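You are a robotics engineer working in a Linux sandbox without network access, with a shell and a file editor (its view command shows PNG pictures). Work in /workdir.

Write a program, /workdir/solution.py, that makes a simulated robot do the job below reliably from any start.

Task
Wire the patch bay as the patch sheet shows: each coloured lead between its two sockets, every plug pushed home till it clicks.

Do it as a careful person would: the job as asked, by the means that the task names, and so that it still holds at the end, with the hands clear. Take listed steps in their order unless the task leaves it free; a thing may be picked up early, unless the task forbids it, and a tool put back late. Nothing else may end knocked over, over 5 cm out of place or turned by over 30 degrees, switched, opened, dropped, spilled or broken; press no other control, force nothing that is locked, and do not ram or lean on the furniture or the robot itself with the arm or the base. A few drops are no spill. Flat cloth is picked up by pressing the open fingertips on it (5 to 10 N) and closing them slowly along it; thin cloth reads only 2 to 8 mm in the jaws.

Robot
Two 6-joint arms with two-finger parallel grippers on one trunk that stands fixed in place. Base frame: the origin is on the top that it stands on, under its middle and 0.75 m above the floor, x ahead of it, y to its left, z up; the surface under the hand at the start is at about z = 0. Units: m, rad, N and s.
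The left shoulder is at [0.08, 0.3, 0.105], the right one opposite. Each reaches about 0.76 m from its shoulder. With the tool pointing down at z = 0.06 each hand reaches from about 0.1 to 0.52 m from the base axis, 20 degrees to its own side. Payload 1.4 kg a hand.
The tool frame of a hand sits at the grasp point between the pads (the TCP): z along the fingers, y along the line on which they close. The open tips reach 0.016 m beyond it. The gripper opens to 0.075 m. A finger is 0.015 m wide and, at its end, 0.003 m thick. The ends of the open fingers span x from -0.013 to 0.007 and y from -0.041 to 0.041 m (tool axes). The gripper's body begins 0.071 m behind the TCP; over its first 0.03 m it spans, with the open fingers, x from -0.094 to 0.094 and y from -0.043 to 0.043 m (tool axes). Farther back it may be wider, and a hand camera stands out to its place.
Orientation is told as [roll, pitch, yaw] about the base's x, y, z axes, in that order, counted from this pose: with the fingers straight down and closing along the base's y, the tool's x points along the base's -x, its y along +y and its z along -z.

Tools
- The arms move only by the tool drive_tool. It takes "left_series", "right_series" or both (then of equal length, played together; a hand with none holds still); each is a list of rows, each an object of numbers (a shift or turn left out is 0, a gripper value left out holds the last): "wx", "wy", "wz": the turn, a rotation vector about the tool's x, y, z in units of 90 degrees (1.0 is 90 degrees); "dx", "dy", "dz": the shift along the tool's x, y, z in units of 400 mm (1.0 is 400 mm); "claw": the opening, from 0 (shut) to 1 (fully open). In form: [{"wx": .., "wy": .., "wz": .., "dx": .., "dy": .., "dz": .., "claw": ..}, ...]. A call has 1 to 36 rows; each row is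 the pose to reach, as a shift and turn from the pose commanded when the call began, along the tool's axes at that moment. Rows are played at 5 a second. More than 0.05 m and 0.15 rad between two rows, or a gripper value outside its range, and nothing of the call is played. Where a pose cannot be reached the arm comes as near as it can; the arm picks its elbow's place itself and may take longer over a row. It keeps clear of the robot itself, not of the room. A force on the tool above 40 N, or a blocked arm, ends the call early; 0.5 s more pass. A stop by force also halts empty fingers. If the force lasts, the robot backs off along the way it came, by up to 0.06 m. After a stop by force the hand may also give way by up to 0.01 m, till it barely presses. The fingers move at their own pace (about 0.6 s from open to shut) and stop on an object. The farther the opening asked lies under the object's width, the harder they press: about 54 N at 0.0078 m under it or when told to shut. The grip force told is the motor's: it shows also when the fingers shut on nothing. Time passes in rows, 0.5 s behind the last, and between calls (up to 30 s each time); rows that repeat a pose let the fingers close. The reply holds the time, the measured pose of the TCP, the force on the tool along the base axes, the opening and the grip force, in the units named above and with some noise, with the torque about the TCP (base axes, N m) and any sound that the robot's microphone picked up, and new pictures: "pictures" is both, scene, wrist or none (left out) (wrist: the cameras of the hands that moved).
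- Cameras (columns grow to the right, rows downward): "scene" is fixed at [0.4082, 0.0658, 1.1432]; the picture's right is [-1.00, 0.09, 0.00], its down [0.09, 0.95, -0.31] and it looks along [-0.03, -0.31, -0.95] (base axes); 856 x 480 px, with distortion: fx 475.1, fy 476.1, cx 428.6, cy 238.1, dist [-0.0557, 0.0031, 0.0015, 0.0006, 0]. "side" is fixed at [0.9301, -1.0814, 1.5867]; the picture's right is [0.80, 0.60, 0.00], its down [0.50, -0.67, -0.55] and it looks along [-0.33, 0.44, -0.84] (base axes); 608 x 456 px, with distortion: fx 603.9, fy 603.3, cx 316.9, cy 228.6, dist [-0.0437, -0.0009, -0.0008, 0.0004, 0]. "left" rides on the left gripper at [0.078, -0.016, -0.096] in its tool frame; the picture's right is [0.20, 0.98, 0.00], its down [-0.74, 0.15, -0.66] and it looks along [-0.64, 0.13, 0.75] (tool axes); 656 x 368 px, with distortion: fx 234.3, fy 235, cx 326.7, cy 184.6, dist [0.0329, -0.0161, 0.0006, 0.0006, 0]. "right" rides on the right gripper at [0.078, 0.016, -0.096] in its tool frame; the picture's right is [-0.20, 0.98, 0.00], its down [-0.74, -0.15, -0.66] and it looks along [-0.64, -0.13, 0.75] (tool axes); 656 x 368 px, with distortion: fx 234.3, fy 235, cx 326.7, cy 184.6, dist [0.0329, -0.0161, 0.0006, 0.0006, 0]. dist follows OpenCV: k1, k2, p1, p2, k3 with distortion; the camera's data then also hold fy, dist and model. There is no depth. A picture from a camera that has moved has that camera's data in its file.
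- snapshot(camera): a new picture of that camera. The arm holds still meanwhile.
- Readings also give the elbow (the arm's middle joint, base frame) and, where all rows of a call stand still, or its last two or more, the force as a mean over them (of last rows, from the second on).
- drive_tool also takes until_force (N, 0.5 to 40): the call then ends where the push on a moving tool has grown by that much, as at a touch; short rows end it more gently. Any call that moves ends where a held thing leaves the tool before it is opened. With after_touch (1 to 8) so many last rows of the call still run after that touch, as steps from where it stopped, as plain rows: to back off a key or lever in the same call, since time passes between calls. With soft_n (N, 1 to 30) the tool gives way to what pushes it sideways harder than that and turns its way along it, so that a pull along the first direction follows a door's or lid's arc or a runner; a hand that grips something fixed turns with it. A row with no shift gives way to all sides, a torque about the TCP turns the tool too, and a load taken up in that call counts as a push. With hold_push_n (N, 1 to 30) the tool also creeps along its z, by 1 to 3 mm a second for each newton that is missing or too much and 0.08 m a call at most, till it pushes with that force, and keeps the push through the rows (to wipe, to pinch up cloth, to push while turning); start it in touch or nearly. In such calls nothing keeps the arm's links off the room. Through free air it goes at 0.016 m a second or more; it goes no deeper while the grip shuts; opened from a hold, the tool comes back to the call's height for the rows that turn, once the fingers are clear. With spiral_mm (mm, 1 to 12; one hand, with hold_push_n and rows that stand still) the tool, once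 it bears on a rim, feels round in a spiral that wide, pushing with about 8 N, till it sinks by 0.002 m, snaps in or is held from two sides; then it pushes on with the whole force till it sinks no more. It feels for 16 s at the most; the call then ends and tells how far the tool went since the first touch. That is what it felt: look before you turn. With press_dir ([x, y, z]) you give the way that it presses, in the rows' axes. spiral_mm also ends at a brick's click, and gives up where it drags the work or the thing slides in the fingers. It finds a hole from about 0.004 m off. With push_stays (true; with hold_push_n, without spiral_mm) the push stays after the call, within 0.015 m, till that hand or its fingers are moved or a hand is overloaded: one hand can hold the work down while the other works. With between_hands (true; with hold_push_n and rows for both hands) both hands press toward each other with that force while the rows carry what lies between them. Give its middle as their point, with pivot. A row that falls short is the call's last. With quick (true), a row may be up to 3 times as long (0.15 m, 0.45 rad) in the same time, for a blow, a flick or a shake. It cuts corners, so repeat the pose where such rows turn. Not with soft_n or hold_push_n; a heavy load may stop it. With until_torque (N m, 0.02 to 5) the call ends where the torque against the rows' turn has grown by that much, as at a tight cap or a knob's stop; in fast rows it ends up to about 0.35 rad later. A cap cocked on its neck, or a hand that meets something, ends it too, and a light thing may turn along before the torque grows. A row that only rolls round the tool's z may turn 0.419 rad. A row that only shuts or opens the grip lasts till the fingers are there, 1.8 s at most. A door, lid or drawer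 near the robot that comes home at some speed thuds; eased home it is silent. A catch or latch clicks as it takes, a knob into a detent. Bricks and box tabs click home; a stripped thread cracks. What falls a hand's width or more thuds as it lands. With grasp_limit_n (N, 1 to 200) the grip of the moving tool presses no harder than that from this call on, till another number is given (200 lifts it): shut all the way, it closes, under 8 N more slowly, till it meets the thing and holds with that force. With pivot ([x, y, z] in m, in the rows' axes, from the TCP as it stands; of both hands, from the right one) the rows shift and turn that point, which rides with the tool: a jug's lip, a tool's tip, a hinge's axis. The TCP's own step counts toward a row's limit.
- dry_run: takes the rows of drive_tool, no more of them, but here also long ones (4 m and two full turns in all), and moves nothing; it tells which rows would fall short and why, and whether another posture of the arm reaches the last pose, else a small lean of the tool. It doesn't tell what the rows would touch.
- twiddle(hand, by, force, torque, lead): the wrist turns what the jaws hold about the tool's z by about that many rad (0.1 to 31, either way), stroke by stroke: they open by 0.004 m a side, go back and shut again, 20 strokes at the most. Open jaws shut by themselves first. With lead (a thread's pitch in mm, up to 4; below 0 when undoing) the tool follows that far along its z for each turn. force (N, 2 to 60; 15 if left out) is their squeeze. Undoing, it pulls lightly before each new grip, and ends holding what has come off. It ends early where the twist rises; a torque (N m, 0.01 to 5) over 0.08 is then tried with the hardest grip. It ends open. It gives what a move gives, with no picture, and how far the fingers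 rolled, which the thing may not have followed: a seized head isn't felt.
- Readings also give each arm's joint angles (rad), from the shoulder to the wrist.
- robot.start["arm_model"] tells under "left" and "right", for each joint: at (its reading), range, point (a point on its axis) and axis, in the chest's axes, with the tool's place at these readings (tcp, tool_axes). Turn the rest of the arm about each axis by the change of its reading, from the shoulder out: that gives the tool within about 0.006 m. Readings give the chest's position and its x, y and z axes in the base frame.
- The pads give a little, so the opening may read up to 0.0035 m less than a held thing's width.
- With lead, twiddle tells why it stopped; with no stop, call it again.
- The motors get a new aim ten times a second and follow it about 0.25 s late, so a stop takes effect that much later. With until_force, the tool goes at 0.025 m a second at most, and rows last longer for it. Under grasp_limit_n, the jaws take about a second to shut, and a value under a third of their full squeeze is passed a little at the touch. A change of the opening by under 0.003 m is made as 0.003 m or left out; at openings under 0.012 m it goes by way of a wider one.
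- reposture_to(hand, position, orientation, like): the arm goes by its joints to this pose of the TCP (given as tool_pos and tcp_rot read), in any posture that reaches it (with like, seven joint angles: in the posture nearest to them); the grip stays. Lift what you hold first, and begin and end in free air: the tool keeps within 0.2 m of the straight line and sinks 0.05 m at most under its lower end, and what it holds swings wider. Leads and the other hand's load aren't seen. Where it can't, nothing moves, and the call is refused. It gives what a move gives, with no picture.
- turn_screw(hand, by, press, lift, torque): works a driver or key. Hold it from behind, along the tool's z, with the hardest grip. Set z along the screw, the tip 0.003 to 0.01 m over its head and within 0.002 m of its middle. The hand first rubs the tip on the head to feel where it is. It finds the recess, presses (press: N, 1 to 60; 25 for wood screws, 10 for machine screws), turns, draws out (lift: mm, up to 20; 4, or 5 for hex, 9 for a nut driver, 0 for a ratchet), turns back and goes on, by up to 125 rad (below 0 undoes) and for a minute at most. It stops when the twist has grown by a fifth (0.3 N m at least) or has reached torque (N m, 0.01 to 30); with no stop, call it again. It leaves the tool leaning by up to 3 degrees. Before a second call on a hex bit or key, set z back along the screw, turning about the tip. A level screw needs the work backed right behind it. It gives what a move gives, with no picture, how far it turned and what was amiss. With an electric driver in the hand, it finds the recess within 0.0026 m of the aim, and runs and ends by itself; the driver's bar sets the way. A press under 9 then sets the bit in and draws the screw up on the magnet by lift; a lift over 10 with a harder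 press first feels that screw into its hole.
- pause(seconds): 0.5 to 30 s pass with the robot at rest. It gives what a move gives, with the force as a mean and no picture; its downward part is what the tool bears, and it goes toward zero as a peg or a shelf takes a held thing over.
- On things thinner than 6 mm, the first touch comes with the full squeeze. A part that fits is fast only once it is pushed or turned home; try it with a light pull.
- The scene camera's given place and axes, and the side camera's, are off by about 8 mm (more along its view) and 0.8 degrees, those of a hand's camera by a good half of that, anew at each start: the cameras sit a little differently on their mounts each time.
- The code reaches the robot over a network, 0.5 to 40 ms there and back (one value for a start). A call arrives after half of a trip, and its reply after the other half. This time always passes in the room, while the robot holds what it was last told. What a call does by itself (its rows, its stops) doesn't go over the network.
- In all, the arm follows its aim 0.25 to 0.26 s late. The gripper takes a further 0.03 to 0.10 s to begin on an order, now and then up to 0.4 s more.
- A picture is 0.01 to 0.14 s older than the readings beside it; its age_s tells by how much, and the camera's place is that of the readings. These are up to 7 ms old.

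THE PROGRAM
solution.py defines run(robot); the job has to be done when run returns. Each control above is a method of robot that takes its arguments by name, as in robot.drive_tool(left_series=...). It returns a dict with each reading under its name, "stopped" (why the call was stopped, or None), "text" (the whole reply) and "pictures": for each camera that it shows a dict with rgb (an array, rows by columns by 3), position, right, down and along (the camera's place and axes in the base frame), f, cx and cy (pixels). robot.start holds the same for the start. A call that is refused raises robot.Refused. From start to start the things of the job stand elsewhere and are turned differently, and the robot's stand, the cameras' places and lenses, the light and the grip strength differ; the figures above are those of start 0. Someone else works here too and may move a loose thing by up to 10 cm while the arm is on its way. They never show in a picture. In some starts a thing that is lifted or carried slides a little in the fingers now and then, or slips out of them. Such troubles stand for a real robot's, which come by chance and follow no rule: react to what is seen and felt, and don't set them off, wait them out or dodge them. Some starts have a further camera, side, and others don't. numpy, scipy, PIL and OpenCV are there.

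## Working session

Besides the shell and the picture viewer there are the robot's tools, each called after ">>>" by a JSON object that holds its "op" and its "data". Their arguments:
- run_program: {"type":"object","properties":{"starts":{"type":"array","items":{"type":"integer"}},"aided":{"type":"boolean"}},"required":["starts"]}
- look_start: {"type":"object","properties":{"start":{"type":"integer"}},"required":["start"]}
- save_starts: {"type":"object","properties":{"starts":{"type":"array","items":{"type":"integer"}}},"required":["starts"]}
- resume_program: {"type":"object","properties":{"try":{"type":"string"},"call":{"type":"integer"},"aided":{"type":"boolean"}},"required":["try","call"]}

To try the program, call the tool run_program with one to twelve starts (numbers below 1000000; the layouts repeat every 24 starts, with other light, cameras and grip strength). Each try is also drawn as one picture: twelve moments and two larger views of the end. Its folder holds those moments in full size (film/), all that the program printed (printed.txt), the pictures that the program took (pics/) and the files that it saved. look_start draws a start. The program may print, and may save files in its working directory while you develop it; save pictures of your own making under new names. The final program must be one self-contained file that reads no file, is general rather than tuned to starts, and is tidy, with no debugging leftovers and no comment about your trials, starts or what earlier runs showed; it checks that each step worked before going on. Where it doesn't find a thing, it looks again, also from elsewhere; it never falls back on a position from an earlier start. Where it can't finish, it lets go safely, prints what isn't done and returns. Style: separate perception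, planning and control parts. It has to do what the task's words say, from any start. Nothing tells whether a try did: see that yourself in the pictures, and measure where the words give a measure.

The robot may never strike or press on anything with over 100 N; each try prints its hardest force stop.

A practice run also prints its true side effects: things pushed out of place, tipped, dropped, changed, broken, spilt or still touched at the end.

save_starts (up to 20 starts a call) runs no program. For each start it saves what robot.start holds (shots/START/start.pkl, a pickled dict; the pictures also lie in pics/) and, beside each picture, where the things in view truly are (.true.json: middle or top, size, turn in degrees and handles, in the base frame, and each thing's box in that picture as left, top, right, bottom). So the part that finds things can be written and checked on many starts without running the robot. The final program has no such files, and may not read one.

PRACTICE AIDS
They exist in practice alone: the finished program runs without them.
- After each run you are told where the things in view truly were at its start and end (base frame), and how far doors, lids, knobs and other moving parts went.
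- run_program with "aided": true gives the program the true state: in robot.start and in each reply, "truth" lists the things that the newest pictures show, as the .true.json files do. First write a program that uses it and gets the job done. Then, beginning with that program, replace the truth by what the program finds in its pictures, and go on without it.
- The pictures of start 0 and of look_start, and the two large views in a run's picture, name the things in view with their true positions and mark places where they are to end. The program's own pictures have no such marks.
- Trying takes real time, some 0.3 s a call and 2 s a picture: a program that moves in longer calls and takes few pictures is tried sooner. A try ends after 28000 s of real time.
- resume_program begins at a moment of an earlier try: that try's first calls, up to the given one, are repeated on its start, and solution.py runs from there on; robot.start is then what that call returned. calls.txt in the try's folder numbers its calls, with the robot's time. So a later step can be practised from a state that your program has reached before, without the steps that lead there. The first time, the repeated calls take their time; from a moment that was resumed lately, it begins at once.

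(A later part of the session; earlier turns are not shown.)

```bash
cd /workdir && cat src/80_picker.py src/90_job.py
```

```text
# =============================================================================
# Control: taking a lead off the table
# =============================================================================

SLACK, NARROW, AJAR, WIDE = 0.24, 0.33, 0.38, 0.42
CARRY_HEIGHT = 0.335


def holds_barrel(hand):
    return 0.011 < hand.width < 0.0148


def hoisting(hand, room, held):
    """Poses that lift the held plug till its partner hangs clear above the other leads."""
    poses = [hand.aim]
    for height in (0.14, 0.24, CARRY_HEIGHT):
        place = poses[-1].to_world(held.tip) * [1, 1, 0] + height * UP
        poses.append(carry_pose(room, held.tip, place, stance_of(poses[-1])[0], upright_tilt(held)))
    return poses[1:]


class Picker:
    """Takes one plug of a lead and lifts it upright, with the other one hanging beside it."""

    def __init__(self, hand, room, scout):
        self.hand, self.room, self.scout = hand, room, scout
        self.planner = TablePlanner(room)
        self.clutter = None
        self.tried, self.last_seen = Counter(), {}

    def take(self, colour):
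        """Lift a lead by a plug. Gives that plug in the tool's frame, and the side on which its partner hangs.

        Holds that have been tried on this lead before are the less likely to be chosen again.
        """
        hand, tried = self.hand, self.tried
        for _ in range(7):
            plugs, self.clutter = self.scout.find_lead(self.room, self.planner, colour, self.last_seen.get(colour, []))
            sides = sides_of(plugs)
            holds = [(plug, place, 30 * (side < 0) + 120 * (place != GRIP_PLACE) - 100 * place + 100 * tried[colour, side, place])
                     for plug, side in zip(plugs, sides) for place in (GRIP_PLACE,) + CABLE_PLACES]
            grasp = self.planner.grasp(holds, plugs, self.clutter)
            if grasp is None:
                raise Trouble(f"the {colour} lead lies out of reach")
            side = sides[plugs.index(grasp.plug)]
            tried[colour, side, grasp.place] += 1
            held = self.pinch(colour, grasp)
            if held is not None and (grasp.place != GRIP_PLACE or held.axis[0] < 0):
                self.drag(held, side, 0.08)
            elif held is not None and (held := self.stand_up(colour, held, side)):
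                side = self.hoist(colour, held, side, [hand.seen])
                if holds_barrel(hand):
                    return held, side
            self.leave(colour)
        raise Trouble(f"the {colour} lead could not be picked up")

    def hoist(self, colour, held, side, views):
        """Lift the lead clear. Tells on which side the free plug hangs, from a new view, the given ones and the expected side."""
        view = self.hand.look(*hoisting(self.hand, self.room, held), step=0.035, calm=True)
        return hanging_side([*views, view], colour, held, side)

    def pinch(self, colour, grasp):
        """Close the fingers on a lying lead, after a close look. Gives its plug in the tool's frame, or None."""
        hand, planner = self.hand, self.planner
        for _ in range(3):
            before = grasp
            if norm(hand.aim.to_world(PAD) - grasp.spot) > 0.05:
                travel(hand, self.room, planner.steepest(grasp.spot + 0.06 * UP, grasp.heading, grasp.tilt), claw=AJAR)
            view = hand.look(planner.steepest(grasp.spot + 0.022 * UP, grasp.heading, grasp.tilt), step=0.02, claw=AJAR)
            plugs = self.close_look(view, colour, grasp.plug)
            grasp = plugs and planner.grasp([(plugs[0], grasp.place, 0)], plugs, self.clutter, grasp.heading)
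            if not grasp:
                return None
            if norm(grasp.spot - before.spot) < 0.015 and abs(wrapped(grasp.heading - before.heading)) < 15:
                break
        self.settle(on_table(grasp.spot, grasp.heading, grasp.tilt), 0.012)
        hand.move(claw=0, rest=2)
        caught = holds_barrel(hand) if grasp.place == GRIP_PLACE else 0.002 < hand.width < 0.0075
        return self.in_jaws(grasp.plug) if caught else None

    def settle(self, goal, height):
        """Bring the fingertips down on the table at the goal, from that height."""
        hand = self.hand
        aim = goal.shifted(np.clip(hand.aim.p - hand.pose.p, -0.003, 0.003) * [1, 1, 0])
        hand.move(aim.shifted(height * UP), aim.shifted(-0.002 * UP), step=0.008, rest=1)
        error = np.clip(goal.to_world(PAD) - hand.pose.to_world(PAD), -0.012, 0.012) * [1, 1, 0]
        if norm(error) > 0.005:
            hand.move(hand.aim.shifted(error + 0.006 * UP), hand.aim.shifted(error), rest=1)

    def in_jaws(self, plug):
        """A lying plug in the tool's frame, as it sits once the jaws have shut on it."""
        held = plug.moved(on_table(self.hand.pose.to_world(PAD), *stance_of(self.hand.pose)).inverse())
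        return Plug(held.middle * [1, 0, 1], held.axis * [1, 0, 1])

    def close_look(self, view, colour, expected):
        """The plug that lies about as expected, then its partner if that shows close by."""
        place = expected.at(GRIP_PLACE)
        plugs = [plug for plug in lying_plugs(view, colour, place[:2], (0.03, 0.03), 0.0) if plug.score > 0.6]
        plugs.sort(key=lambda plug: 25 * norm(plug.at(GRIP_PLACE) - place) + norm(plug.axis - expected.axis) - plug.score)
        if not plugs or norm(plugs[0].at(GRIP_PLACE) - place) > 0.035 or plugs[0].axis @ expected.axis < 0.6:
            return []
        plugs = plugs[:1] + [plug for plug in plugs[1:2] if plug.score > 0.7]
        self.room.blank_out(view)
        blank_out_hand(view, self.hand.width)
        self.clutter.update(view, plugs, 0.25)
        return plugs

    def stand_up(self, colour, held, side):
        """Drag the plug in the jaws to where it is clear and can be held steeply, and stand it up. Gives it as it sits, or None."""
        hand = self.hand
        for attempt in range(4):
            plug = held.moved(hand.pose)
            crossed = attempt < 2 and self.clutter.gaps(lead_marks(plug.at(GRIP_PLACE), -plug.axis, side))[6:].min() < 0.002
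            raising = 48 < upright_tilt(held) < 60.5 and not crossed and self.planner.raising(hand.pose, held, side)
            if raising:
                way = [hand.pose.shifted(0.002 * UP), hand.pose.shifted(0.008 * UP), *raising]
                view = hand.look(*way[1:], step=0.02, angle_step=0.1)
                if not holds_barrel(hand):
                    return None
                held = held_plug([view], colour, held, 0.004)
                if abs((PAD - held.middle) @ held.axis - GRIP_PLACE) < 0.012 and 42 < upright_tilt(held) < 62:
                    return held
                hand.move(*way[::-1], step=0.02, angle_step=0.1)
            elif not self.drag(held, side, 0.08 if crossed else 0.02):
                return None
            if not (held := self.swivel(colour, held)):
                return None
        return None

    def drag(self, held, side, least):
        """Drag the held lead toward a stage. Tells whether it came along."""
        hand = self.hand
        path = self.planner.drag(hand.pose, held.moved(hand.pose), side, self.clutter, least)
        if path:
            hand.move(*(pose.shifted(0.009 * UP) for pose in [hand.pose] + path), path[-1].shifted(0.002 * UP),
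                      step=0.015, angle_step=0.08)
        return bool(path) and hand.width > 0.002

    def swivel(self, colour, held):
        """Slacken the grip on the lying plug, tilt the hand back round it, and grip again. Gives the plug as it sits, or None."""
        hand, (heading, _) = self.hand, stance_of(self.hand.pose)
        plug = held.moved(hand.pose)
        plug = Plug.through(plug.at(GRIP_PLACE) * [1, 1, 0] + BARREL_RADIUS * UP, GRIP_PLACE, plug.axis * [1, 1, 0])
        _, tilt = stance_of(self.planner.steepest(plug.at(GRIP_PLACE), heading, STEEP))
        hand.move(claw=SLACK, rest=1)
        view = hand.look(on_table(plug.at(GRIP_PLACE), heading, tilt).shifted(0.003 * UP), step=0.015, angle_step=0.12)
        for seen in self.close_look(view, colour, plug):
            if abs(view.tool.to_own(seen.at(GRIP_PLACE))[1]) < 0.006:
                plug = seen
        self.settle(on_table(plug.at(GRIP_PLACE), heading, tilt), 0.002)
        hand.move(claw=0, rest=2)
        return self.in_jaws(plug) if holds_barrel(hand) else None

    def let_go(self):
        """Open the fingers, and rise from the table."""
        hand = self.hand
        hand.move(claw=AJAR, rest=1)
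        heading, tilt = stance_of(hand.aim)
        place = hand.aim.to_world(PAD)
        if place[2] < 0.05:
            hand.move(*(self.planner.steepest(place * [1, 1, 0] + height * UP, heading, tilt) for height in (0.03, 0.07)), step=0.025)

    def leave(self, colour):
        """Let go of a lead on the table, and note where."""
        self.last_seen[colour] = [self.hand.pose.to_world(PAD) * [1, 1, 0]]
        self.let_go()

    def lay_down(self, colour, held, side):
        """Put the hanging lead back on the table."""
        hand, way = self.hand, self.planner.laying(held, side, self.clutter)
        if way is None:
            raise Trouble("there is no room on the table to lay a lead down")
        place = way[0].to_world(held.tip) * [1, 1, 0]
        hand.move(*(carry_pose(self.room, held.tip, place + height * UP, *stance_of(way[0])) for height in (CARRY_HEIGHT, 0.24, 0.17)),
                  step=0.03, calm=True)
        hand.move(*way, step=0.02, angle_step=0.1)
        self.leave(colour)


# =============================================================================
# The job
# =============================================================================

class Job:
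    """Surveys the scene, plans the wiring and carries it out step by step."""

    MOST_SETBACKS = 5

    def __init__(self, robot):
        self.robot = robot
        self.hand = Hand(robot, "right")
        self.scout = Scout(robot, self.hand)
        self.setbacks, self.left_out = Counter(), set()

    def survey(self):
        hand, scout = self.hand, self.scout
        idle = Hand(self.robot, "left")
        idle.move(Pose(idle.pose.p + [-0.05, 0.11, 0.09], attitude(0, 10)))
        hand.move(Pose([max(hand.pose.p[0], 0.31), hand.pose.p[1], 0.14], attitude(0, 5)))
        bay = scout.calibrate(scout.find_bay())
        stand, self.wiring = scout.read_sheet(bay)
        self.room = Room(bay, stand, hand.arm)
        self.picker = Picker(hand, self.room, scout)
        self.fitter = Fitter(hand, self.room)

    def advance(self):
        """Try the next step. Tells whether there is any use in going on."""
        step = next_step(self.wiring, self.fitter.filled, self.fitter.home, self.left_out)
        if step is None:
            return False
        verb, colour, sockets = step
        try:
            getattr(self, verb)(colour, *sockets)
        except (Trouble, self.robot.Refused) as trouble:
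            print(f"Setback: {trouble}")
            self.let_go()
            self.setbacks[colour] += 1
            if self.setbacks[colour] >= self.MOST_SETBACKS:
                self.left_out.add(colour)
                return colour not in self.fitter.filled.values()
        return True

    def let_go(self):
        """Open the fingers and rise."""
        self.let_go_at = self.hand.pose.to_world(PAD)
        self.hand.move(claw=WIDE, rest=1, grasp_limit_n=200)
        if self.room.gaps(self.let_go_at) < 0.06 and BAY_HEIGHT < self.let_go_at[2]:
            self.fitter.back_off()
            self.fitter.leave()
        else:
            self.picker.let_go()

    def heading_at(self, place, swing=0.0):
        taken = [number for number in self.fitter.filled if norm((self.room.holes[number] - place)[:2]) > 0.01]
        return best_heading(self.room, place, taken, swing)

    def come_behind(self, place):
        heading = self.heading_at(place)
        above = place * [1, 1, 0] - 0.036 * ahead(heading) + 0.22 * UP
        travel(self.hand, self.room, stance_near(self.room, PAD, above, heading, 40.0), claw=WIDE)
        return heading

    def bring(self, colour, near, far):
        """Take a lead from the table and set both its plugs into sockets."""
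        held, side = self.picker.take(colour)
        anchor, beside = (near, near + ROW + 1)[::side]
        held, anchored = self.set_in(colour, held, side, anchor, 21 + 4 * self.setbacks[colour])
        if not anchored:
            self.picker.lay_down(colour, held, side)
            raise Trouble(f"the {colour} lead would not stand on the bay")
        self.finish(colour, held, far if side == 1 and upright_tilt(held) < 56 else beside)

    def set_in(self, colour, held, side, anchor, most_lean):
        """Seat the held plug with its partner standing by, and take that. After a failure the lead hangs again.

        Gives the plug that is then in the jaws, and whether it worked.
        """
        hand, fitter, hole = self.hand, self.fitter, self.room.holes[anchor]
        swing = 0.0
        for tries in (3, 2):
            heading = self.heading_at(hole, swing)
            held, free = fitter.land(colour, held, anchor, heading, side, tries)
            stands = free and free.lean < most_lean and norm((free.at(GRIP_PLACE) - hole)[:2]) > 0.03
            if free:
                skew, side_now = ahead_of(free, hole, heading)
                swing = side_now * np.clip(skew - 15, 0, 35)
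            if plug := stands and facing_heading(self.room, free, hole, heading) is not None and fitter.seat(colour, held, anchor, heading):
                if (free := fitter.step_back(colour, free, hole)) and (taken := self.take_free(colour, free, anchor, heading)):
                    return taken, True
                held = self.unplug(colour, anchor, plug, heading)
            hand.move(*hoisting(hand, self.room, held), step=0.035, calm=True)
            if free and not stands:
                break
        return held, False

    def retrieve(self, colour, anchor):
        """Seat the free plug of a lead that has one end in a socket. Failing that, take the lead out and lay it down."""
        holes, fitter = self.room.holes, self.fitter
        spot = holes[anchor] + STANDING_APART * unit((self.let_go_at - holes[anchor]) * [1, 1, 0])
        heading = self.come_behind(spot)
        if held := self.take_free(colour, Plug.through(spot, TIP, -UP), anchor, heading):
            goals = [number for number in fitter.empty() if number // ROW != anchor // ROW]
            return self.finish(colour, held, min(goals, key=lambda number: norm(holes[number] - self.hand.pose.to_world(held.tip))))
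        fitter.leave()
        held = self.unplug(colour, anchor, loose_in(holes[anchor]), self.come_behind(holes[anchor]))
        self.picker.lay_down(colour, held, self.picker.hoist(colour, held, 1, []))

    def shift(self, colour, start, goal):
        """Move a plug from one socket to another in its row."""
        hole = self.room.holes[start]
        held = self.unplug(colour, start, loose_in(hole), self.come_behind(hole))
        self.finish(colour, held, goal, way_round(self.room, start, goal, self.fitter.filled))

    def press(self, colour, number):
        """Push home a plug that sits in its socket."""
        fitter, hole = self.fitter, self.room.holes[number]
        pressed = fitter.press(colour, number, loose_in(hole), self.come_behind(hole))
        fitter.leave()
        if not pressed:
            raise Trouble(f"one of the {colour} plugs would not go home")

    def take_free(self, colour, plug, anchor, heading):
        """Take and lift the plug that stands on the bay beside its seated partner. Gives it in the tool's frame, or None."""
        fitter, hole = self.fitter, self.room.holes[anchor]
        heading = facing_heading(self.room, plug, hole, heading) or heading
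        for again, claw in enumerate((0.54, 0.78)):
            held = fitter.take_upright(plug, heading, lambda view: fitter.find_free(view, colour, plug.tip, hole), claw, again)
            if held is not None:
                fitter.draw_out(colour, held)
                return held
        return None

    def unplug(self, colour, number, plug, heading):
        """Take a plug out of its socket. Gives it in the tool's frame."""
        fitter, hole = self.fitter, self.room.holes[number]
        for again in range(2):
            held = fitter.take_upright(plug, heading, lambda view: seated_plug([view], colour, hole), WIDE, again)
            if held is not None:
                fitter.draw_out(colour, held)
                del fitter.filled[number]
                fitter.home.discard(number)
                return held
        raise Trouble(f"the {colour} plug could not be taken out of its socket")

    def finish(self, colour, held, number, way=()):
        """Carry the held plug along the way to a socket, and press it home if it is to stay there."""
        fitter, way = self.fitter, [*way, self.room.holes[number] + 0.015 * UP]
        heading = self.heading_at(way[-1])
        self.hand.move(*(fitter.upright(held, place, self.heading_at(place)) for place in way), step=0.015, angle_step=0.1)
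        plug = fitter.seat(colour, held, number, heading)
        if plug is None:
            raise Trouble(f"the {colour} plug would not go into its socket")
        fitter.withdraw(number)
        if due_for_pressing(self.wiring, fitter.filled, number):
            fitter.press(colour, number, plug, heading)
        fitter.leave()

    def inspect(self):
        """Look over the bay from the robot's side, and note which plugs are plainly home and which are plainly not."""
        hand, fitter, views = self.hand, self.fitter, []
        for pose in lookouts(self.room):
            travel(hand, self.room, pose, claw=1)
            views.append(fitter.look(rest=0))
        for number, colour in fitter.filled.items():
            plug = max((seated_plug([view], colour, self.room.holes[number]) for view in views), key=lambda plug: plug.score)
            proud = plug.at(SHAFT)[2] - BAY_HEIGHT
            if plug.score > 0.8 and proud < 0.004:
                fitter.home.add(number)
            elif plug.score < 0.55 or plug.score > 0.8 and proud > 0.008:
                fitter.home.discard(number)

    def unfinished(self):
        """The colours whose plugs aren't both home in their sockets."""
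        fitter = self.fitter
        return [colour for colour, sockets in self.wiring.items()
                if not all(fitter.filled.get(number) == colour and number in fitter.home for number in sockets)]

    def work(self):
        """Wire the bay and look it over; go on once more where that shows something left to do."""
        for _ in range(2):
            while self.advance():
                pass
            self.inspect()
            if not self.unfinished():
                break

    def rest(self):
        """Take the hand well away from the bay and the sheet."""
        travel(self.hand, self.room, Pose(self.room.bay.p * [1, 1, 0] + [0.06, 0.27, 0.22], attitude(0, 10)), claw=1)


def run(robot):
    job = Job(robot)
    try:
        job.survey()
    except (Trouble, robot.Refused) as trouble:
        print(f"Not done: nothing is wired, because {trouble}.")
        return
    try:
        job.work()
    except (Trouble, robot.Refused) as trouble:
        print(f"Stopped: {trouble}.")
        job.let_go()
    job.rest()
    left = job.unfinished()
    print(f"Not done: the leads that aren't home are {', '.join(left)}." if left else "Done: every plug is home in its socket.")
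```

```bash
cd /workdir && cat src/85_fitter.py
```

```text
# =============================================================================
# Control: plugs and sockets
# =============================================================================

# Where a lead's free plug is from the held one: hanging (ahead, left), and standing upright (left).
HANGING_APART, STANDING_APART = np.array([0.004, 0.043]), 0.057
PRESS_TILT = 15.0


class Fitter:
    """Sets held plugs into sockets, takes upright ones, and presses them home."""

    # Where to aim next after a miss: (ahead, left) of the hole as it is seen.
    PROBING = np.array([(0, 0), (2, 0), (-2, 0), (0, 1.8), (0, -1.8), (4, 0), (-4, 0), (2.5, 2.5), (-2.5, -2.5)]) / 1000
    # How far cables may keep the hand off its aim: while it sets a plug in, and while it reaches for one.
    MOST_DRAG, MOST_BRUSH = 0.032, 0.014

    def __init__(self, hand, room):
        self.hand, self.room = hand, room
        self.filled = {}
        self.home = set()
        self.full_width = 0.0

    def look(self, *goals, **options):
        """A picture whose pose is corrected by the empty sockets in it."""
        view = self.hand.look(*goals, **options)
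        view.sockets, _ = fix_view(view, self.room.bay, self.empty())
        return view

    def empty(self):
        return [number for number in range(len(SOCKETS)) if number not in self.filled]

    def check_held(self, colour):
        if not holds_barrel(self.hand):
            raise Trouble(f"the {colour} plug slipped from the fingers")

    def upright(self, held, place, heading):
        return tool_at(held.tip, place, heading, upright_tilt(held))

    def land(self, colour, held, number, heading, side, tries):
        """Lower the lead till its free plug rests on the bay to that side, and the held one is just over the socket.

        Where the free plug leans or is too near, it is set down anew. Gives the held plug as it sits now, and the free plug or None.
        """
        hand, bay, hole = self.hand, self.room.bay, self.room.holes[number]
        axes = ahead(heading + np.array([0, 90 * side]))
        spot = hole + STANDING_APART * axes[1]
        aim, hanging = spot, held.tip + HANGING_APART @ axes @ attitude(heading, upright_tilt(held))
        way = [carry_pose(self.room, hanging, spot * [1, 1, 0] + height * UP, heading, upright_tilt(held))
               for height in (CARRY_HEIGHT, 0.24, 0.16)]
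        hand.move(way.pop(0), step=0.03, calm=True)
        self.full_width = hand.width
        for attempt in range(tries):
            self.check_held(colour)
            hand.move(*way, self.upright(held, aim - HANGING_APART @ axes + 0.035 * UP, heading), step=0.02, angle_step=0.08, calm=True)
            view = self.look(self.upright(held, hole + 0.02 * UP, heading), self.upright(held, hole + 0.012 * UP, heading), step=0.012)
            self.check_held(colour)
            held, free = held_plug([view], colour, held, 0.004), self.find_standing(view, colour, spot, 0.035, hole)
            lack = 0.045 - norm((free.at(GRIP_PLACE) - hole)[:2]) if free else 0.025
            if attempt == tries - 1 or free and free.lean < 14 + 4 * attempt and lack < 0.008 + 0.003 * attempt:
                return held, free
            shift = max(lack, 0) * (axes[1] - 0.3 * axes[0])
            if free:
                shift += 0.7 * (free.at(BOOT_END) - free.tip) * [1, 1, 0]
                tip = bay.to_own(free.tip + shift)[:2]
                shift -= bay.R @ np.append(tip - np.clip(tip, 0.014 - BAY_HALF, BAY_HALF - 0.014), 0)
            aim, way = aim + shift, []
            hand.move(self.upright(held, aim - HANGING_APART @ axes + 0.125 * UP, heading), step=0.02, calm=True)

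    def find_standing(self, view, colour, spot, reach, shun):
        """The plug that rests on the bay or in a socket round the spot, other than that over shun."""
        plugs = []
        for reach, most_lean, enough in ((reach, 27, 1.0), (0.06, 65, 0.8)):
            plugs += [plug for plug in standing_plugs(view, colour, spot, reach, self.room.holes[self.empty()], most_lean)
                      if norm((plug.middle - shun)[:2]) > 0.018]
            if plugs and distinct(plugs)[0].score > enough:
                return distinct(plugs)[0]
        return None

    def find_free(self, view, colour, near, hole):
        """The plug that stands near a point, beside its partner in the hole, if it is upright enough to be taken."""
        plug = self.find_standing(view, colour, near, 0.02, hole)
        return plug if plug and plug.lean < 36 and plug.score > 0.88 else None

    def step_back(self, colour, free, hole):
        """Back off from the plug just seated in the hole. Gives its partner as it stands now, or None if that has fallen."""
        views = self.hand.seen, self.look(self.behind(self.hand.aim, 0.028), step=0.02)
        return self.find_free(views[1], colour, free.tip, hole) or self.find_free(views[0], colour, free.tip, hole)

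    def seat(self, colour, held, number, heading):
        """Set the held plug into the socket, as far as its first catch, and let go. Gives it as it sits, or None."""
        hand, hole = self.hand, self.room.holes[number]
        for ahead_by, left_by in self.PROBING:
            target = hole + ahead_by * ahead(heading) + left_by * ahead(heading + 90)
            held, height = self.align(colour, held, target, heading)
            if hand.held_back(self.MOST_DRAG) or abs(height) > 0.014:
                break
            top = hand.aim
            depth = self.push_in(held, height, heading)
            if depth > 0.006:
                gripped = holds_barrel(hand)
                hand.move(hand.pose, step=0.02)
                plug = seated_plug([self.look(claw=NARROW)], colour, hole)
                if not gripped and plug.score < 0.7:
                    raise Trouble(f"the {colour} plug slipped from the fingers")
                self.filled[number] = colour
                return plug
            self.check_held(colour)
            hand.move(top.shifted(0.005 * UP), step=0.01)
        return None

    def push_in(self, held, height, heading):
        """Lower the held plug with a growing push, rocking it where it binds. Gives how deep it went."""
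        hand = self.hand
        top, start, sunk = hand.aim, hand.pose.to_world(held.tip)[2], 0.003
        mouth = held.at(TIP - 0.005)
        for force, rocks in ((1.5, 0), (2.0, 0), (4.0, 0), (6.0, 0), (6.0, 4), (7.0, 7)):
            goal = top.shifted(-(sunk + 0.005) * UP)
            leans = np.radians(rocks) * np.array([[1, 0], [-1, 0], [0, 0.5], [0, -0.5], [0, 0]] if rocks else [[0, 0]])
            goals = [Pose.placing(mouth, goal.to_world(mouth), turn(lean @ [ahead(heading + 90), ahead(heading)]) @ goal.R) for lean in leans]
            hand.move(*(hand.arm.braced(goal, held.tip, -force * UP) for goal in goals), step=0.007, angle_step=0.05, rest=1)
            sunk = start - hand.pose.to_world(held.tip)[2]
            depth = sunk - height - 0.0005 * force
            if depth > 0.0155 or force > 1.5 and depth < 0.003:
                break
        return depth

    def align(self, colour, held, target, heading):
        """Bring the held plug's tip just over the target. Gives the plug, and how high its tip is."""
        hand, views = self.hand, []
        goal = self.upright(held, target + 0.008 * UP, heading)
        for attempt in range(7):
            views.append(self.look(goal, step=0.008))
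            self.check_held(colour)
            held = held_plug(views[-3:], colour, held, 0.003 if attempt else 0.004)
            plug = held.moved(views[-1].tool)
            error = target + 0.004 * UP - plug.tip
            aligned = norm(error[:2]) < 0.0008 + 0.0002 * attempt and abs(error[2]) < 0.005 and plug.lean < 2.5 + attempt
            if aligned or hand.held_back(self.MOST_DRAG):
                break
            righting = np.cross(plug.axis, -UP) * (plug.lean > 1.5)
            goal = Pose.placing(held.tip, hand.aim.to_world(held.tip) + error, turn(righting) @ hand.aim.R)
        return held, plug.tip[2] - target[2]

    def take_upright(self, plug, heading, find, claw, again):
        """Take a plug that stands about as given; find(view) tells how it does. Gives it in the tool's frame, or None.

        When it is tried again, the camera looks from higher up and the fingers go in farther.
        """
        hand = self.hand
        for _ in range(3):
            way = square_way(hand.aim, self.behind(grasp_pose(plug, heading), 0.032 + 0.01 * again, 15 * again), heading)
            view = self.look(*way[1:], step=0.02, claw=claw)
            if hand.held_back(self.MOST_BRUSH):
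                hand.move(*way[-2::-1], step=0.02)
                return None
            before, plug = plug, find(view)
            if plug is None:
                return None
            if norm(plug.at(-0.017) - before.at(-0.017)) < 0.012:
                break
        goal = grasp_pose(plug, heading).shifted(hand.pose.p - view.tool.p + 0.004 * again * ahead(heading))
        hand.move(goal, step=0.012, rest=1)
        if not hand.held_back(self.MOST_BRUSH):
            if norm(goal.p - hand.pose.p) > 0.004:
                hand.move(hand.aim.shifted(goal.p - hand.pose.p), step=0.01, rest=1)
            guess = plug.moved(hand.pose.shifted(view.tool.p - view.reckoned.p).inverse())
            hand.move(claw=0, rest=2)
            if 0.008 < hand.width < self.full_width - 0.0005:
                hand.move(claw=SLACK, rest=1)
                hand.move(hand.aim.shifted(0.005 * ahead(heading)), rest=1)
                hand.move(claw=0, rest=2)
            if holds_barrel(hand):
                return Plug(guess.middle * [1, 0, 1], guess.axis * [1, 0, 1])
            hand.move(claw=claw, rest=1)
        hand.move(way[-1], step=0.02)
        return None

    def behind(self, pose, distance, nod=0):
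        """The pose drawn back and a little up, with the camera raised by nod degrees, or more where it is too near the robot."""
        heading, _ = stance_of(pose)
        place = pose.to_world(PAD) - distance * ahead(heading) + 0.008 * UP
        poses = Pose.placing(PAD, place, turn(np.radians(np.arange(nod, 45, 3))[:, None] * ahead(heading + 90)) @ pose.R)
        gaps = np.minimum(self.room.clearance(poses), 0.004)
        return poses[int(gaps.argmax())]

    def back_off(self):
        self.hand.move(self.behind(self.hand.aim, 0.028), step=0.02)

    def withdraw(self, number):
        """Get clear of the plug in a socket, and rise behind it.

        The front corner of a finger may have passed through a loop of cable, so it is first lowered and drawn back.
        """
        hand = self.hand
        heading, tilt = stance_of(hand.aim)
        stations = ((np.interp(tilt, [15, 50], [-0.03, 0.004]), 0.178, min(tilt, 26)), (0.03, 0.178, 26), (0.03, 0.27, 33))
        hand.move(*(stance_near(self.room, CORNER, self.room.holes[number] * [1, 1, 0] - back * ahead(heading) + height * UP, heading, slant)
                    for back, height, slant in stations), step=0.025)

    def draw_out(self, colour, held):
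        """Lift the held plug till its tip is clear of the bay's top."""
        hand, start = self.hand, self.hand.pose
        goal = start.shifted((BAY_HEIGHT + 0.014 - start.to_world(held.tip)[2]) * UP)
        for force in (0.0, 6.0, 12.0):
            hand.move(hand.arm.braced(goal, held.tip, force * UP), step=0.012)
            self.check_held(colour)
            if hand.pose.to_world(held.tip)[2] > BAY_HEIGHT + 0.003:
                return
        raise Trouble(f"the {colour} plug would not come out")

    def press(self, colour, number, plug, heading):
        """Push the plug in a socket home, coming from above and going back there. Tells whether it clicked."""
        hand, hole = self.hand, self.room.holes[number]
        hand.move(tool_at(FINGERTIP, hole * [1, 1, 0] + 0.14 * UP, heading, PRESS_TILT), step=0.025, claw=AJAR)
        for _ in range(2):
            if number not in self.home and self.take_boot(colour, hole, plug, heading):
                self.bear_down(number)
        self.withdraw(number)
        return number in self.home

    def bear_down(self, number):
        """Push on the shoulder of the plug whose boot is in the fingers, harder and harder till it clicks."""
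        hand = self.hand
        top, hand.heard = hand.pose, ""
        for force in (6, 14, 19, 24):
            sunk = top.p[2] - hand.pose.p[2]
            hand.move(hand.arm.braced(top.shifted(-(sunk + 0.004) * UP), FINGERTIP, -force * UP), step=0.012, rest=1)
            if "snap" in hand.heard:
                self.home.add(number)
                break
        hand.move(hand.pose, step=0.02)
        hand.move(claw=NARROW, rest=1, grasp_limit_n=200)

    def take_boot(self, colour, hole, plug, heading):
        """Close the fingertips lightly on the boot of a plug in a socket, and stand it straight."""
        hand = self.hand
        view = self.look(tool_at(FINGERTIP, plug.at(BOOT), heading, PRESS_TILT), step=0.015, claw=NARROW)
        for _ in range(3):
            seen = seated_plug([view], colour, hole)
            plug = seen if seen.score > 0.6 else plug
            for _ in range(2):
                error = plug.at(BOOT) - view.tool.to_world(FINGERTIP)
                if norm(error) > 0.0016 and norm(hand.aim.p - hand.pose.p) < 0.018:
                    view = self.look(hand.aim.shifted(error))
            hand.move(claw=0, rest=2, grasp_limit_n=6)
            if 0.0055 < hand.width < 0.0108:
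                if plug.lean > 2.5:
                    hand.move(hand.aim.shifted((hole - plug.at(BOOT)) * [1, 1, 0]), rest=1)
                return True
            plug = Plug(plug.middle + (0.005 if hand.width > 0.008 else -0.005) * UP, plug.axis)
            view = self.look(claw=NARROW, grasp_limit_n=200)
        return False

    def leave(self):
        """Rise till the fingertips are above the loops."""
        heading, _ = stance_of(self.hand.aim)
        place = self.hand.aim.to_world(PAD) * [1, 1, 0] - 0.01 * ahead(heading) + 0.23 * UP
        self.hand.move(stance_near(self.room, PAD, place, heading, 30.0), step=0.03)
```

```bash
cd /workdir && cat src/70_hand.py src/65_wiring.py src/55_room.py
```

```text
# =============================================================================
# Control: one hand
# =============================================================================

class Trouble(Exception):
    """A step did not work out."""


def interpolate(start, goals, step, angle_step):
    """Poses that lead from the start through the goals in steps no longer than given."""
    poses = []
    for goal in goals:
        distance, angle = start.gap_to(goal)
        count = max(1, int(np.ceil(max(distance / step, angle / angle_step))))
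        swing = rotvec_of(start.R.T @ goal.R)
        poses += [Pose(start.p + part * (goal.p - start.p), start.R @ turn(part * swing))
                  for part in np.arange(1, count + 1) / count]
        start = goal
    return poses


def calmed(path, rows=4):
    """The path averaged over one swing of a hanging plug, so that it leaves the plug still."""
    path = path[:1] * (rows - 2) + path + path[-1:] * (rows - 1)
    parts = [Pose.stack(path[i:i + rows]) for i in range(len(path) - rows + 1)]
    return [Pose(part.p.mean(axis=0), Rotation.from_matrix(part.R).mean().as_matrix()) for part in parts]


class Hand:
    """Drives one arm. Goals are true poses of the tool; the arm model turns them into commands."""

    MOST_ROWS = 36

    def __init__(self, robot, side):
        self.robot, self.side = robot, side
        self.arm = Arm(robot.start, side)
        self.reply = robot.start
        self.command = self.reading
        self.heard, self.seen = "", None

    def read(self, name):
        return self.reply[f"{self.side}_{name}"]

    @property
    def angles(self):
        return np.array(self.read("joint angles"))[JOINTS]

    @property
    def reading(self):
        return Pose(self.read("tool_pos"), Rotation.from_euler("xyz", self.read("tcp_rot")).as_matrix() @ FINGERS_DOWN)

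    @property
    def pose(self):
        """Where the tool truly is."""
        return self.arm.correction(self.angles) @ self.reading

    @property
    def aim(self):
        """Where the tool would truly come to rest in free air."""
        return self.arm.correction(self.angles) @ self.command

    @property
    def width(self):
        return self.read("width")

    def held_back(self, limit):
        """Whether something has stopped the last move, or keeps the hand farther than the limit off its aim."""
        return bool(self.reply.get("stopped")) or norm(self.command.p - self.reading.p) > limit

    def move(self, *goals, step=0.04, angle_step=0.13, rest=0, claw=None, calm=False, **options):
        """Go through the goals, then rest for some rows. Tells whether no stop came between."""
        path = interpolate(self.aim, goals, step, angle_step) if goals else []
        path = calmed([self.aim] + path) if calm else path
        readings = list(self.arm.reading_for(Pose.stack(path))) if path else []
        readings = interpolate(self.command, readings, 0.048, 0.145) if path else [self.command]
        readings += readings[-1:] * rest
        pictures = options.pop("pictures", "none")
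        while readings:
            part, readings = readings[:self.MOST_ROWS], readings[self.MOST_ROWS:]
            if not self.play(part, claw, pictures="none" if readings else pictures, **options):
                return False
        return True

    def play(self, readings, claw, **options):
        rows = []
        for reading in readings:
            own = self.command.inverse() @ reading
            values = np.concatenate([own.p / 0.4, rotvec_of(own.R) / (np.pi / 2)])
            rows.append(dict(zip(("dx", "dy", "dz", "wx", "wy", "wz"), values.tolist())))
            if claw is not None:
                rows[-1]["claw"] = float(claw)
        self.reply = self.robot.drive_tool(**{f"{self.side}_series": rows}, **options)
        self.heard += str(self.reply.get("heard") or "")
        short = re.search(r"row (\d+): .*?short by ([\d.]+) m and ([\d.]+) rad", self.reply["text"])
        whole = not self.reply["stopped"] and not short
        if whole:
            self.command = readings[-1]
        elif not self.reply["stopped"]:
            before, row = ([self.command] + readings)[int(short[1]) - 1:int(short[1]) + 1]
            line = Pose.stack([before] + interpolate(before, [row], 0.0005, 0.002))
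            distance, angle = line.gap_to(row)
            self.command = line[np.argmin(abs(distance - float(short[2])) + 0.1 * abs(angle - float(short[3])))]
        else:
            self.command = self.reading
        return whole

    def look(self, *goals, **options):
        """Go through the goals and take a picture at rest."""
        self.move(*goals, **{"rest": 1, **options}, pictures="wrist")
        if self.side not in self.reply["pictures"]:
            self.move(pictures="wrist")
        return self.view()

    def view(self):
        """The hand camera's picture of the last move, with the camera's true pose."""
        view = View(self.reply["pictures"][self.side])
        view.told, view.angles = view.pose, self.angles
        view.pose = self.arm.true_camera(view.angles, view.told)
        view.tool = view.reckoned = self.pose
        self.seen = view
        return view


# =============================================================================
# Planning: the order of the work, and moves over the bay
# =============================================================================

ROW = 6
USUAL_HEADING = -44.0


def parking_of(wiring):
    """For each colour, in the order of the work, the near socket from which its lead crosses no other."""
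    return {colour: number for number, colour in enumerate(sorted(wiring, key=lambda colour: max(wiring[colour])))}


def due_for_pressing(wiring, filled, number):
    """Whether the plug in a socket is where it belongs, and its cable spans no plug that has yet to be moved.

    The hand bends a cable down when it presses from above, and that would bar the way to such a plug.
    """
    first, last = sorted(socket % ROW for socket in wiring[filled[number]])
    spanned = [other for other in filled if first < other % ROW < last and other not in wiring[filled[other]]]
    return number in wiring[filled[number]] and (number >= ROW or not spanned)


def next_step(wiring, filled, home, left_out):
    """What to do next, as (verb, colour, sockets), or None when all is done but the leads that are left out.

    A lead can't be lowered across another one. So all leads are first set in side by side, each with one
    plug in its far socket, and then the near plugs, which the hand gets at freely, change places.
    """
    seated = Counter(filled.values())
    for number, colour in filled.items():
        if seated[colour] == 1:
            return "retrieve", colour, (number,)
    for number, colour in filled.items():
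        if number not in home and due_for_pressing(wiring, filled, number):
            return "press", colour, (number,)
        if number >= ROW and number not in wiring[colour]:
            return "shift", colour, (number, max(wiring[colour]))
    for colour, park in parking_of(wiring).items():
        if not seated[colour] and colour not in left_out:
            return "bring", colour, (park, max(wiring[colour]))
    astray = [number for number in sorted(filled, reverse=True) if number not in wiring[filled[number]]]
    spare = [number for number in range(ROW) if number not in filled]
    for number in astray:
        if min(wiring[filled[number]]) in spare:
            return "shift", filled[number], (number, min(wiring[filled[number]]))
    return ("shift", filled[astray[0]], (astray[0], spare[0])) if astray else None


def best_heading(room, place, taken, swing):
    """The heading, near the usual one plus swing, that holds an upright plug at a place clear of the room and the taken sockets."""
    headings = np.arange(-62.0, -9.0, 2.0)
    clear = room.clearance(tool_at(PAD, place * [1, 1, 0] + 0.1 * UP, headings, 53.0))
    others = room.holes[list(taken)] - place
    behind, aside = -ahead(headings) @ others.T, abs(ahead(headings + 90) @ others.T)
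    half_width = np.interp(behind, [-0.012, 0.05, 0.06], [0.01, 0.027, 0.045])
    apart = np.hypot(np.maximum(aside - half_width, 0), np.maximum(-behind - 0.012, 0)) - BARREL_RADIUS
    merit = np.minimum(clear, 0.015) + np.minimum(apart.min(axis=1, initial=1.0), 0.016) - 0.00015 * abs(headings - USUAL_HEADING - swing)
    return headings[merit.argmax()]


def ahead_of(plug, hole, heading):
    """By how many degrees a standing plug lies ahead of abreast with the hole, and to which side of it."""
    apart = plug.at(GRIP_PLACE) - hole
    aside = apart @ ahead(heading + 90)
    return np.degrees(np.arctan2(apart @ ahead(heading), abs(aside))), np.sign(aside)


def facing_heading(room, plug, hole, heading):
    """The heading near the given one from which the hand meets the loop between a standing plug and a hole squarely enough.

    Else the leading edge of a finger runs into the loop. None if the arm can't turn so far.
    """
    skew, side = ahead_of(plug, hole, heading)
    turns = np.arange(0.0, 61.0, 3.0)
    turns = turns[skew - turns < 33]
    poses = tool_at(PAD, plug.at(GRIP_PLACE) - 0.02 * ahead(heading - side * turns), heading - side * turns, 50.0)
    best = room.choose(poses, abs(skew - turns - 15) / 10, 0.004, 0.03)
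    return None if best is None else heading - side * turns[best]


def square_way(start, goal, heading):
    """Poses from the start to the goal that go sideways while they are farthest back along the heading."""
    along = (goal.to_world(PAD) - start.to_world(PAD)) @ ahead(heading)
    corner = goal.shifted(-along * ahead(heading)) if along > 0 else start.shifted(along * ahead(heading))
    return [start, corner, goal] if abs(along) > 0.008 else [start, goal]


def leans_of(plug, heading):
    """By how many degrees a standing plug's boot leans ahead, and to the right."""
    return np.degrees([np.arctan2(-plug.axis @ ahead(heading), -plug.axis[2]), np.arcsin(plug.axis @ ahead(heading + 90))])


def grasp_pose(plug, heading):
    """The pose that takes a standing plug by its barrel from behind, with the hand as far from its cable as may be."""
    forward, sideways = leans_of(plug, heading)
    tilt = np.clip(52 - forward, min(38, 59 - forward), 56)
    roll = np.sign(sideways) * np.clip(abs(sideways) - 12, 0, 22)
    R = attitude(heading, tilt)
    R = turn(np.radians(roll) * (R @ [-np.cos(np.radians(tilt + forward)), 0, np.sin(np.radians(tilt + forward))])) @ R
    return Pose.placing(PAD - [0, 0, 0.005], plug.at(GRIP_PLACE), R)


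def stance_near(room, point, place, heading, tilt):
    """The reachable, clear pose that comes nearest to having that point of the tool at the place, so turned."""
    tries = grid_of(np.arange(0, 37, 4.0), np.arange(-12, 37, 4.0), np.arange(-24, 25, 3.0))
    poses = tool_at(point, place + tries[:, :1] / 1000 * ahead(heading), heading + tries[:, 1], tilt + tries[:, 2])
    return room.best_of(poses, abs(tries) @ [1.0, 0.8, 0.7] / 6, 0.002)


def way_round(room, start, goal, taken):
    """Places for a plug's tip from over one near socket toward another, round the taken ones between them."""
    holes = room.holes[[start, goal]]
    if not any(min(start, goal) < number < max(start, goal) for number in taken):
        return []
    out = -0.032 * room.bay.R[:, 0] + 0.05 * UP
    return [holes[0] + share * (holes[1] - holes[0]) + out for share in (0.15, 0.5, 0.85)] + [holes[1] + 0.03 * UP]


def lookouts(room):
    """Poses between the robot and the bay, clear of the loops, from which the hand's camera sees the plugs."""
    return [stance_near(room, PAD, room.bay.to_world([-0.09, aside, height]), heading, 35.0)
            for aside, height, heading in ((-0.08, 0.13, -15.0), (0.0, 0.14, -10.0), (0.09, 0.11, -10.0))]


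# =============================================================================
# Planning: what the hand has to keep clear of
# =============================================================================

PAD = np.array([-0.004, 0.0, 0.012])
FINGERTIP = np.array([-0.003, 0.0, 0.016])
CORNER = np.array([-0.094, 0.0, -0.071])
ARCH_TOP = 0.22
# Shares of the way from the shoulder to the elbow, and the room that the upper arm needs round them.
UPPER_ARM = np.array([(0.2, 0.052), (0.3, 0.048), (0.4, 0.044), (0.55, 0.044), (0.7, 0.044), (0.85, 0.044), (1.0, 0.048)])


def ahead(heading_deg):
    angle = np.radians(heading_deg)
    return np.stack([np.cos(angle), np.sin(angle), np.zeros_like(angle)], -1)


def heading_of(vector):
    return np.degrees(np.arctan2(vector[..., 1], vector[..., 0]))


def stance_of(pose):
    """Heading and tilt of the tool, in degrees."""
    heading = heading_of(np.cross(pose.R[:, 1], UP))
    return heading, np.degrees(np.arctan2(pose.R[:, 2] @ ahead(heading), -pose.R[2, 2]))


def tool_at(point, place, heading, tilt):
    """The tool pose(s) with that heading and tilt that bring a point of the tool to the place."""
    return Pose.placing(point, place, attitude(heading, tilt))


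def hand_spheres(width):
    """Centres and radii of spheres along the edges of the fingers, the palm and the camera, in the tool's frame."""
    spheres = [(x, side * (width / 2 + 0.003 + 0.022 * part), 0.016 - 0.087 * part, 0.0)
               for part in np.linspace(0, 1, 6) for side in (-1, 1)
               for x in np.linspace(0.007, -0.013 - 0.082 * part, 2 + round(2 * part))]
    spheres += [(x, y, z, 0.0) for x in (-0.095, -0.05, 0.0) for y in (-0.043, 0.0, 0.043) for z in (-0.071, -0.101)]
    spheres += [(0.085, 0.016, -0.105, 0.028), (0.04, 0.008, -0.115, 0.025), (0.0, 0.0, -0.13, 0.04), (0.0, 0.0, -0.19, 0.04)]
    spheres = np.array(spheres)
    return spheres[:, :3], spheres[:, 3]


def blank_out_hand(view, width):
    """Mark the fingers and the palm in a view of the hand's own camera."""
    points, radii = hand_spheres(width)
    finger = (radii == 0) & (points[:, 2] > -0.075)
    for part in (finger & (points[:, 1] > 0), finger & (points[:, 1] < 0), (radii == 0) & (points[:, 2] < -0.07)):
        view.blank_out(view.tool.to_world(np.vstack([points[part], points[part] * [1, 0, 1] + np.sign(points[part] * [0, 1, 0]) * (width / 2 - 0.002)])))


def box_gaps(beyond):
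    """How far points are from a box, given by how much they lie beyond each of its faces."""
    return norm(np.maximum(beyond, 0)) + np.minimum(beyond.max(axis=-1), 0)


class Room:
    """The bay, the sheet's stand and the robot's own trunk and shoulder, and the arm that moves among them."""

    def __init__(self, bay, stand, arm):
        self.bay, self.stand, self.arm = bay, stand, arm
        self.shoulder = arm.points[0]
        self.holes = bay.to_world(SOCKETS)

    def stand_gaps(self, points):
        x, y, z = np.moveaxis(self.stand.to_own(points), -1, 0)
        return box_gaps(np.stack([x * np.cos(CARD_LEAN) + z * np.sin(CARD_LEAN), -x - STAND_DEPTH,
                                  abs(y) - CARD_HALF_WIDTH, z - CARD_LENGTH * np.cos(CARD_LEAN)], -1))

    def gaps(self, points, headroom=0.0):
        """How far points are from the nearest of these things; headroom makes the bay that much taller."""
        own = self.bay.to_own(points)
        bay = box_gaps(np.concatenate([abs(own[..., :2]) - BAY_HALF, own[..., 2:] - headroom], -1))
        shoulder = np.maximum(norm(points[..., :2] - self.shoulder[:2]) - 0.06, points[..., 2] - 0.135)
        return np.minimum.reduce([bay, self.stand_gaps(points), shoulder, norm(points[..., :2]) - 0.088])

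    def clearance(self, poses, width=0.03, headroom=0.0):
        """How far the hand is from the nearest of these things at the pose(s)."""
        centres, radii = hand_spheres(width)
        return (self.gaps(poses.to_world(centres), headroom) - radii).min(axis=-1)

    def burden(self, poses, gap, margin):
        """By how many centimetres the upper arm is too near the sheet at the poses.

        It is infinite where the hand isn't clear by the gap, or a joint is within the margin of its limit.
        """
        burden = np.full(poses.p.shape[:-1], np.inf)
        clear = self.clearance(poses) > gap
        if clear.any():
            joints, reached = self.arm.posture(poses[clear], margin)
            axis = joints[:, 1, None] + UPPER_ARM[:, :1] * (joints[:, 2] - joints[:, 1])[:, None]
            burden[clear] = np.where(reached, 100 * (UPPER_ARM[:, 1] - self.stand_gaps(axis)).max(axis=-1, initial=0), np.inf)
        return burden

    def choose(self, paths, costs, gap, margin):
        """The number of the path, or single pose, whose cost and worst burden add up to the least. None if none will do."""
        order, best, least = np.argsort(costs, kind="stable"), None, np.inf
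        for start in range(0, len(order), 60):
            batch = order[start:start + 60]
            if costs[batch[0]] >= least:
                break
            totals = costs[batch] + self.burden(paths[batch], gap, margin).reshape(len(batch), -1).max(axis=1)
            if totals.min() < least:
                best, least = batch[totals.argmin()], totals.min()
        return best

    def best_of(self, poses, costs, gap, margin=0.03):
        """The pose that is chosen so, or else the cheapest."""
        best = self.choose(poses, costs, gap, margin)
        return poses[costs.argmin() if best is None else best]

    def blank_out(self, view):
        """Mark the bay and the sheet in a view as no place for a lead that lies on the table."""
        box = grid_of([-1, 1], [-1, 1], [-1, 0]) * np.append(BAY_HALF - 0.002, BAY_HEIGHT)
        card = grid_of([0.005, CARD_LENGTH], [-CARD_HALF_WIDTH, CARD_HALF_WIDTH], [0])
        foot = grid_of([-1, 1], [-1, 1], [-1]) * np.append(BAY_HALF + [0.0, BAY_FOOT], BAY_HEIGHT - 0.002)
        view.blank_out(self.bay.to_world(box))
        view.blank_out(self.bay.to_world(foot))
        view.blank_out((self.stand @ CARD_FACE).to_world(card))
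```

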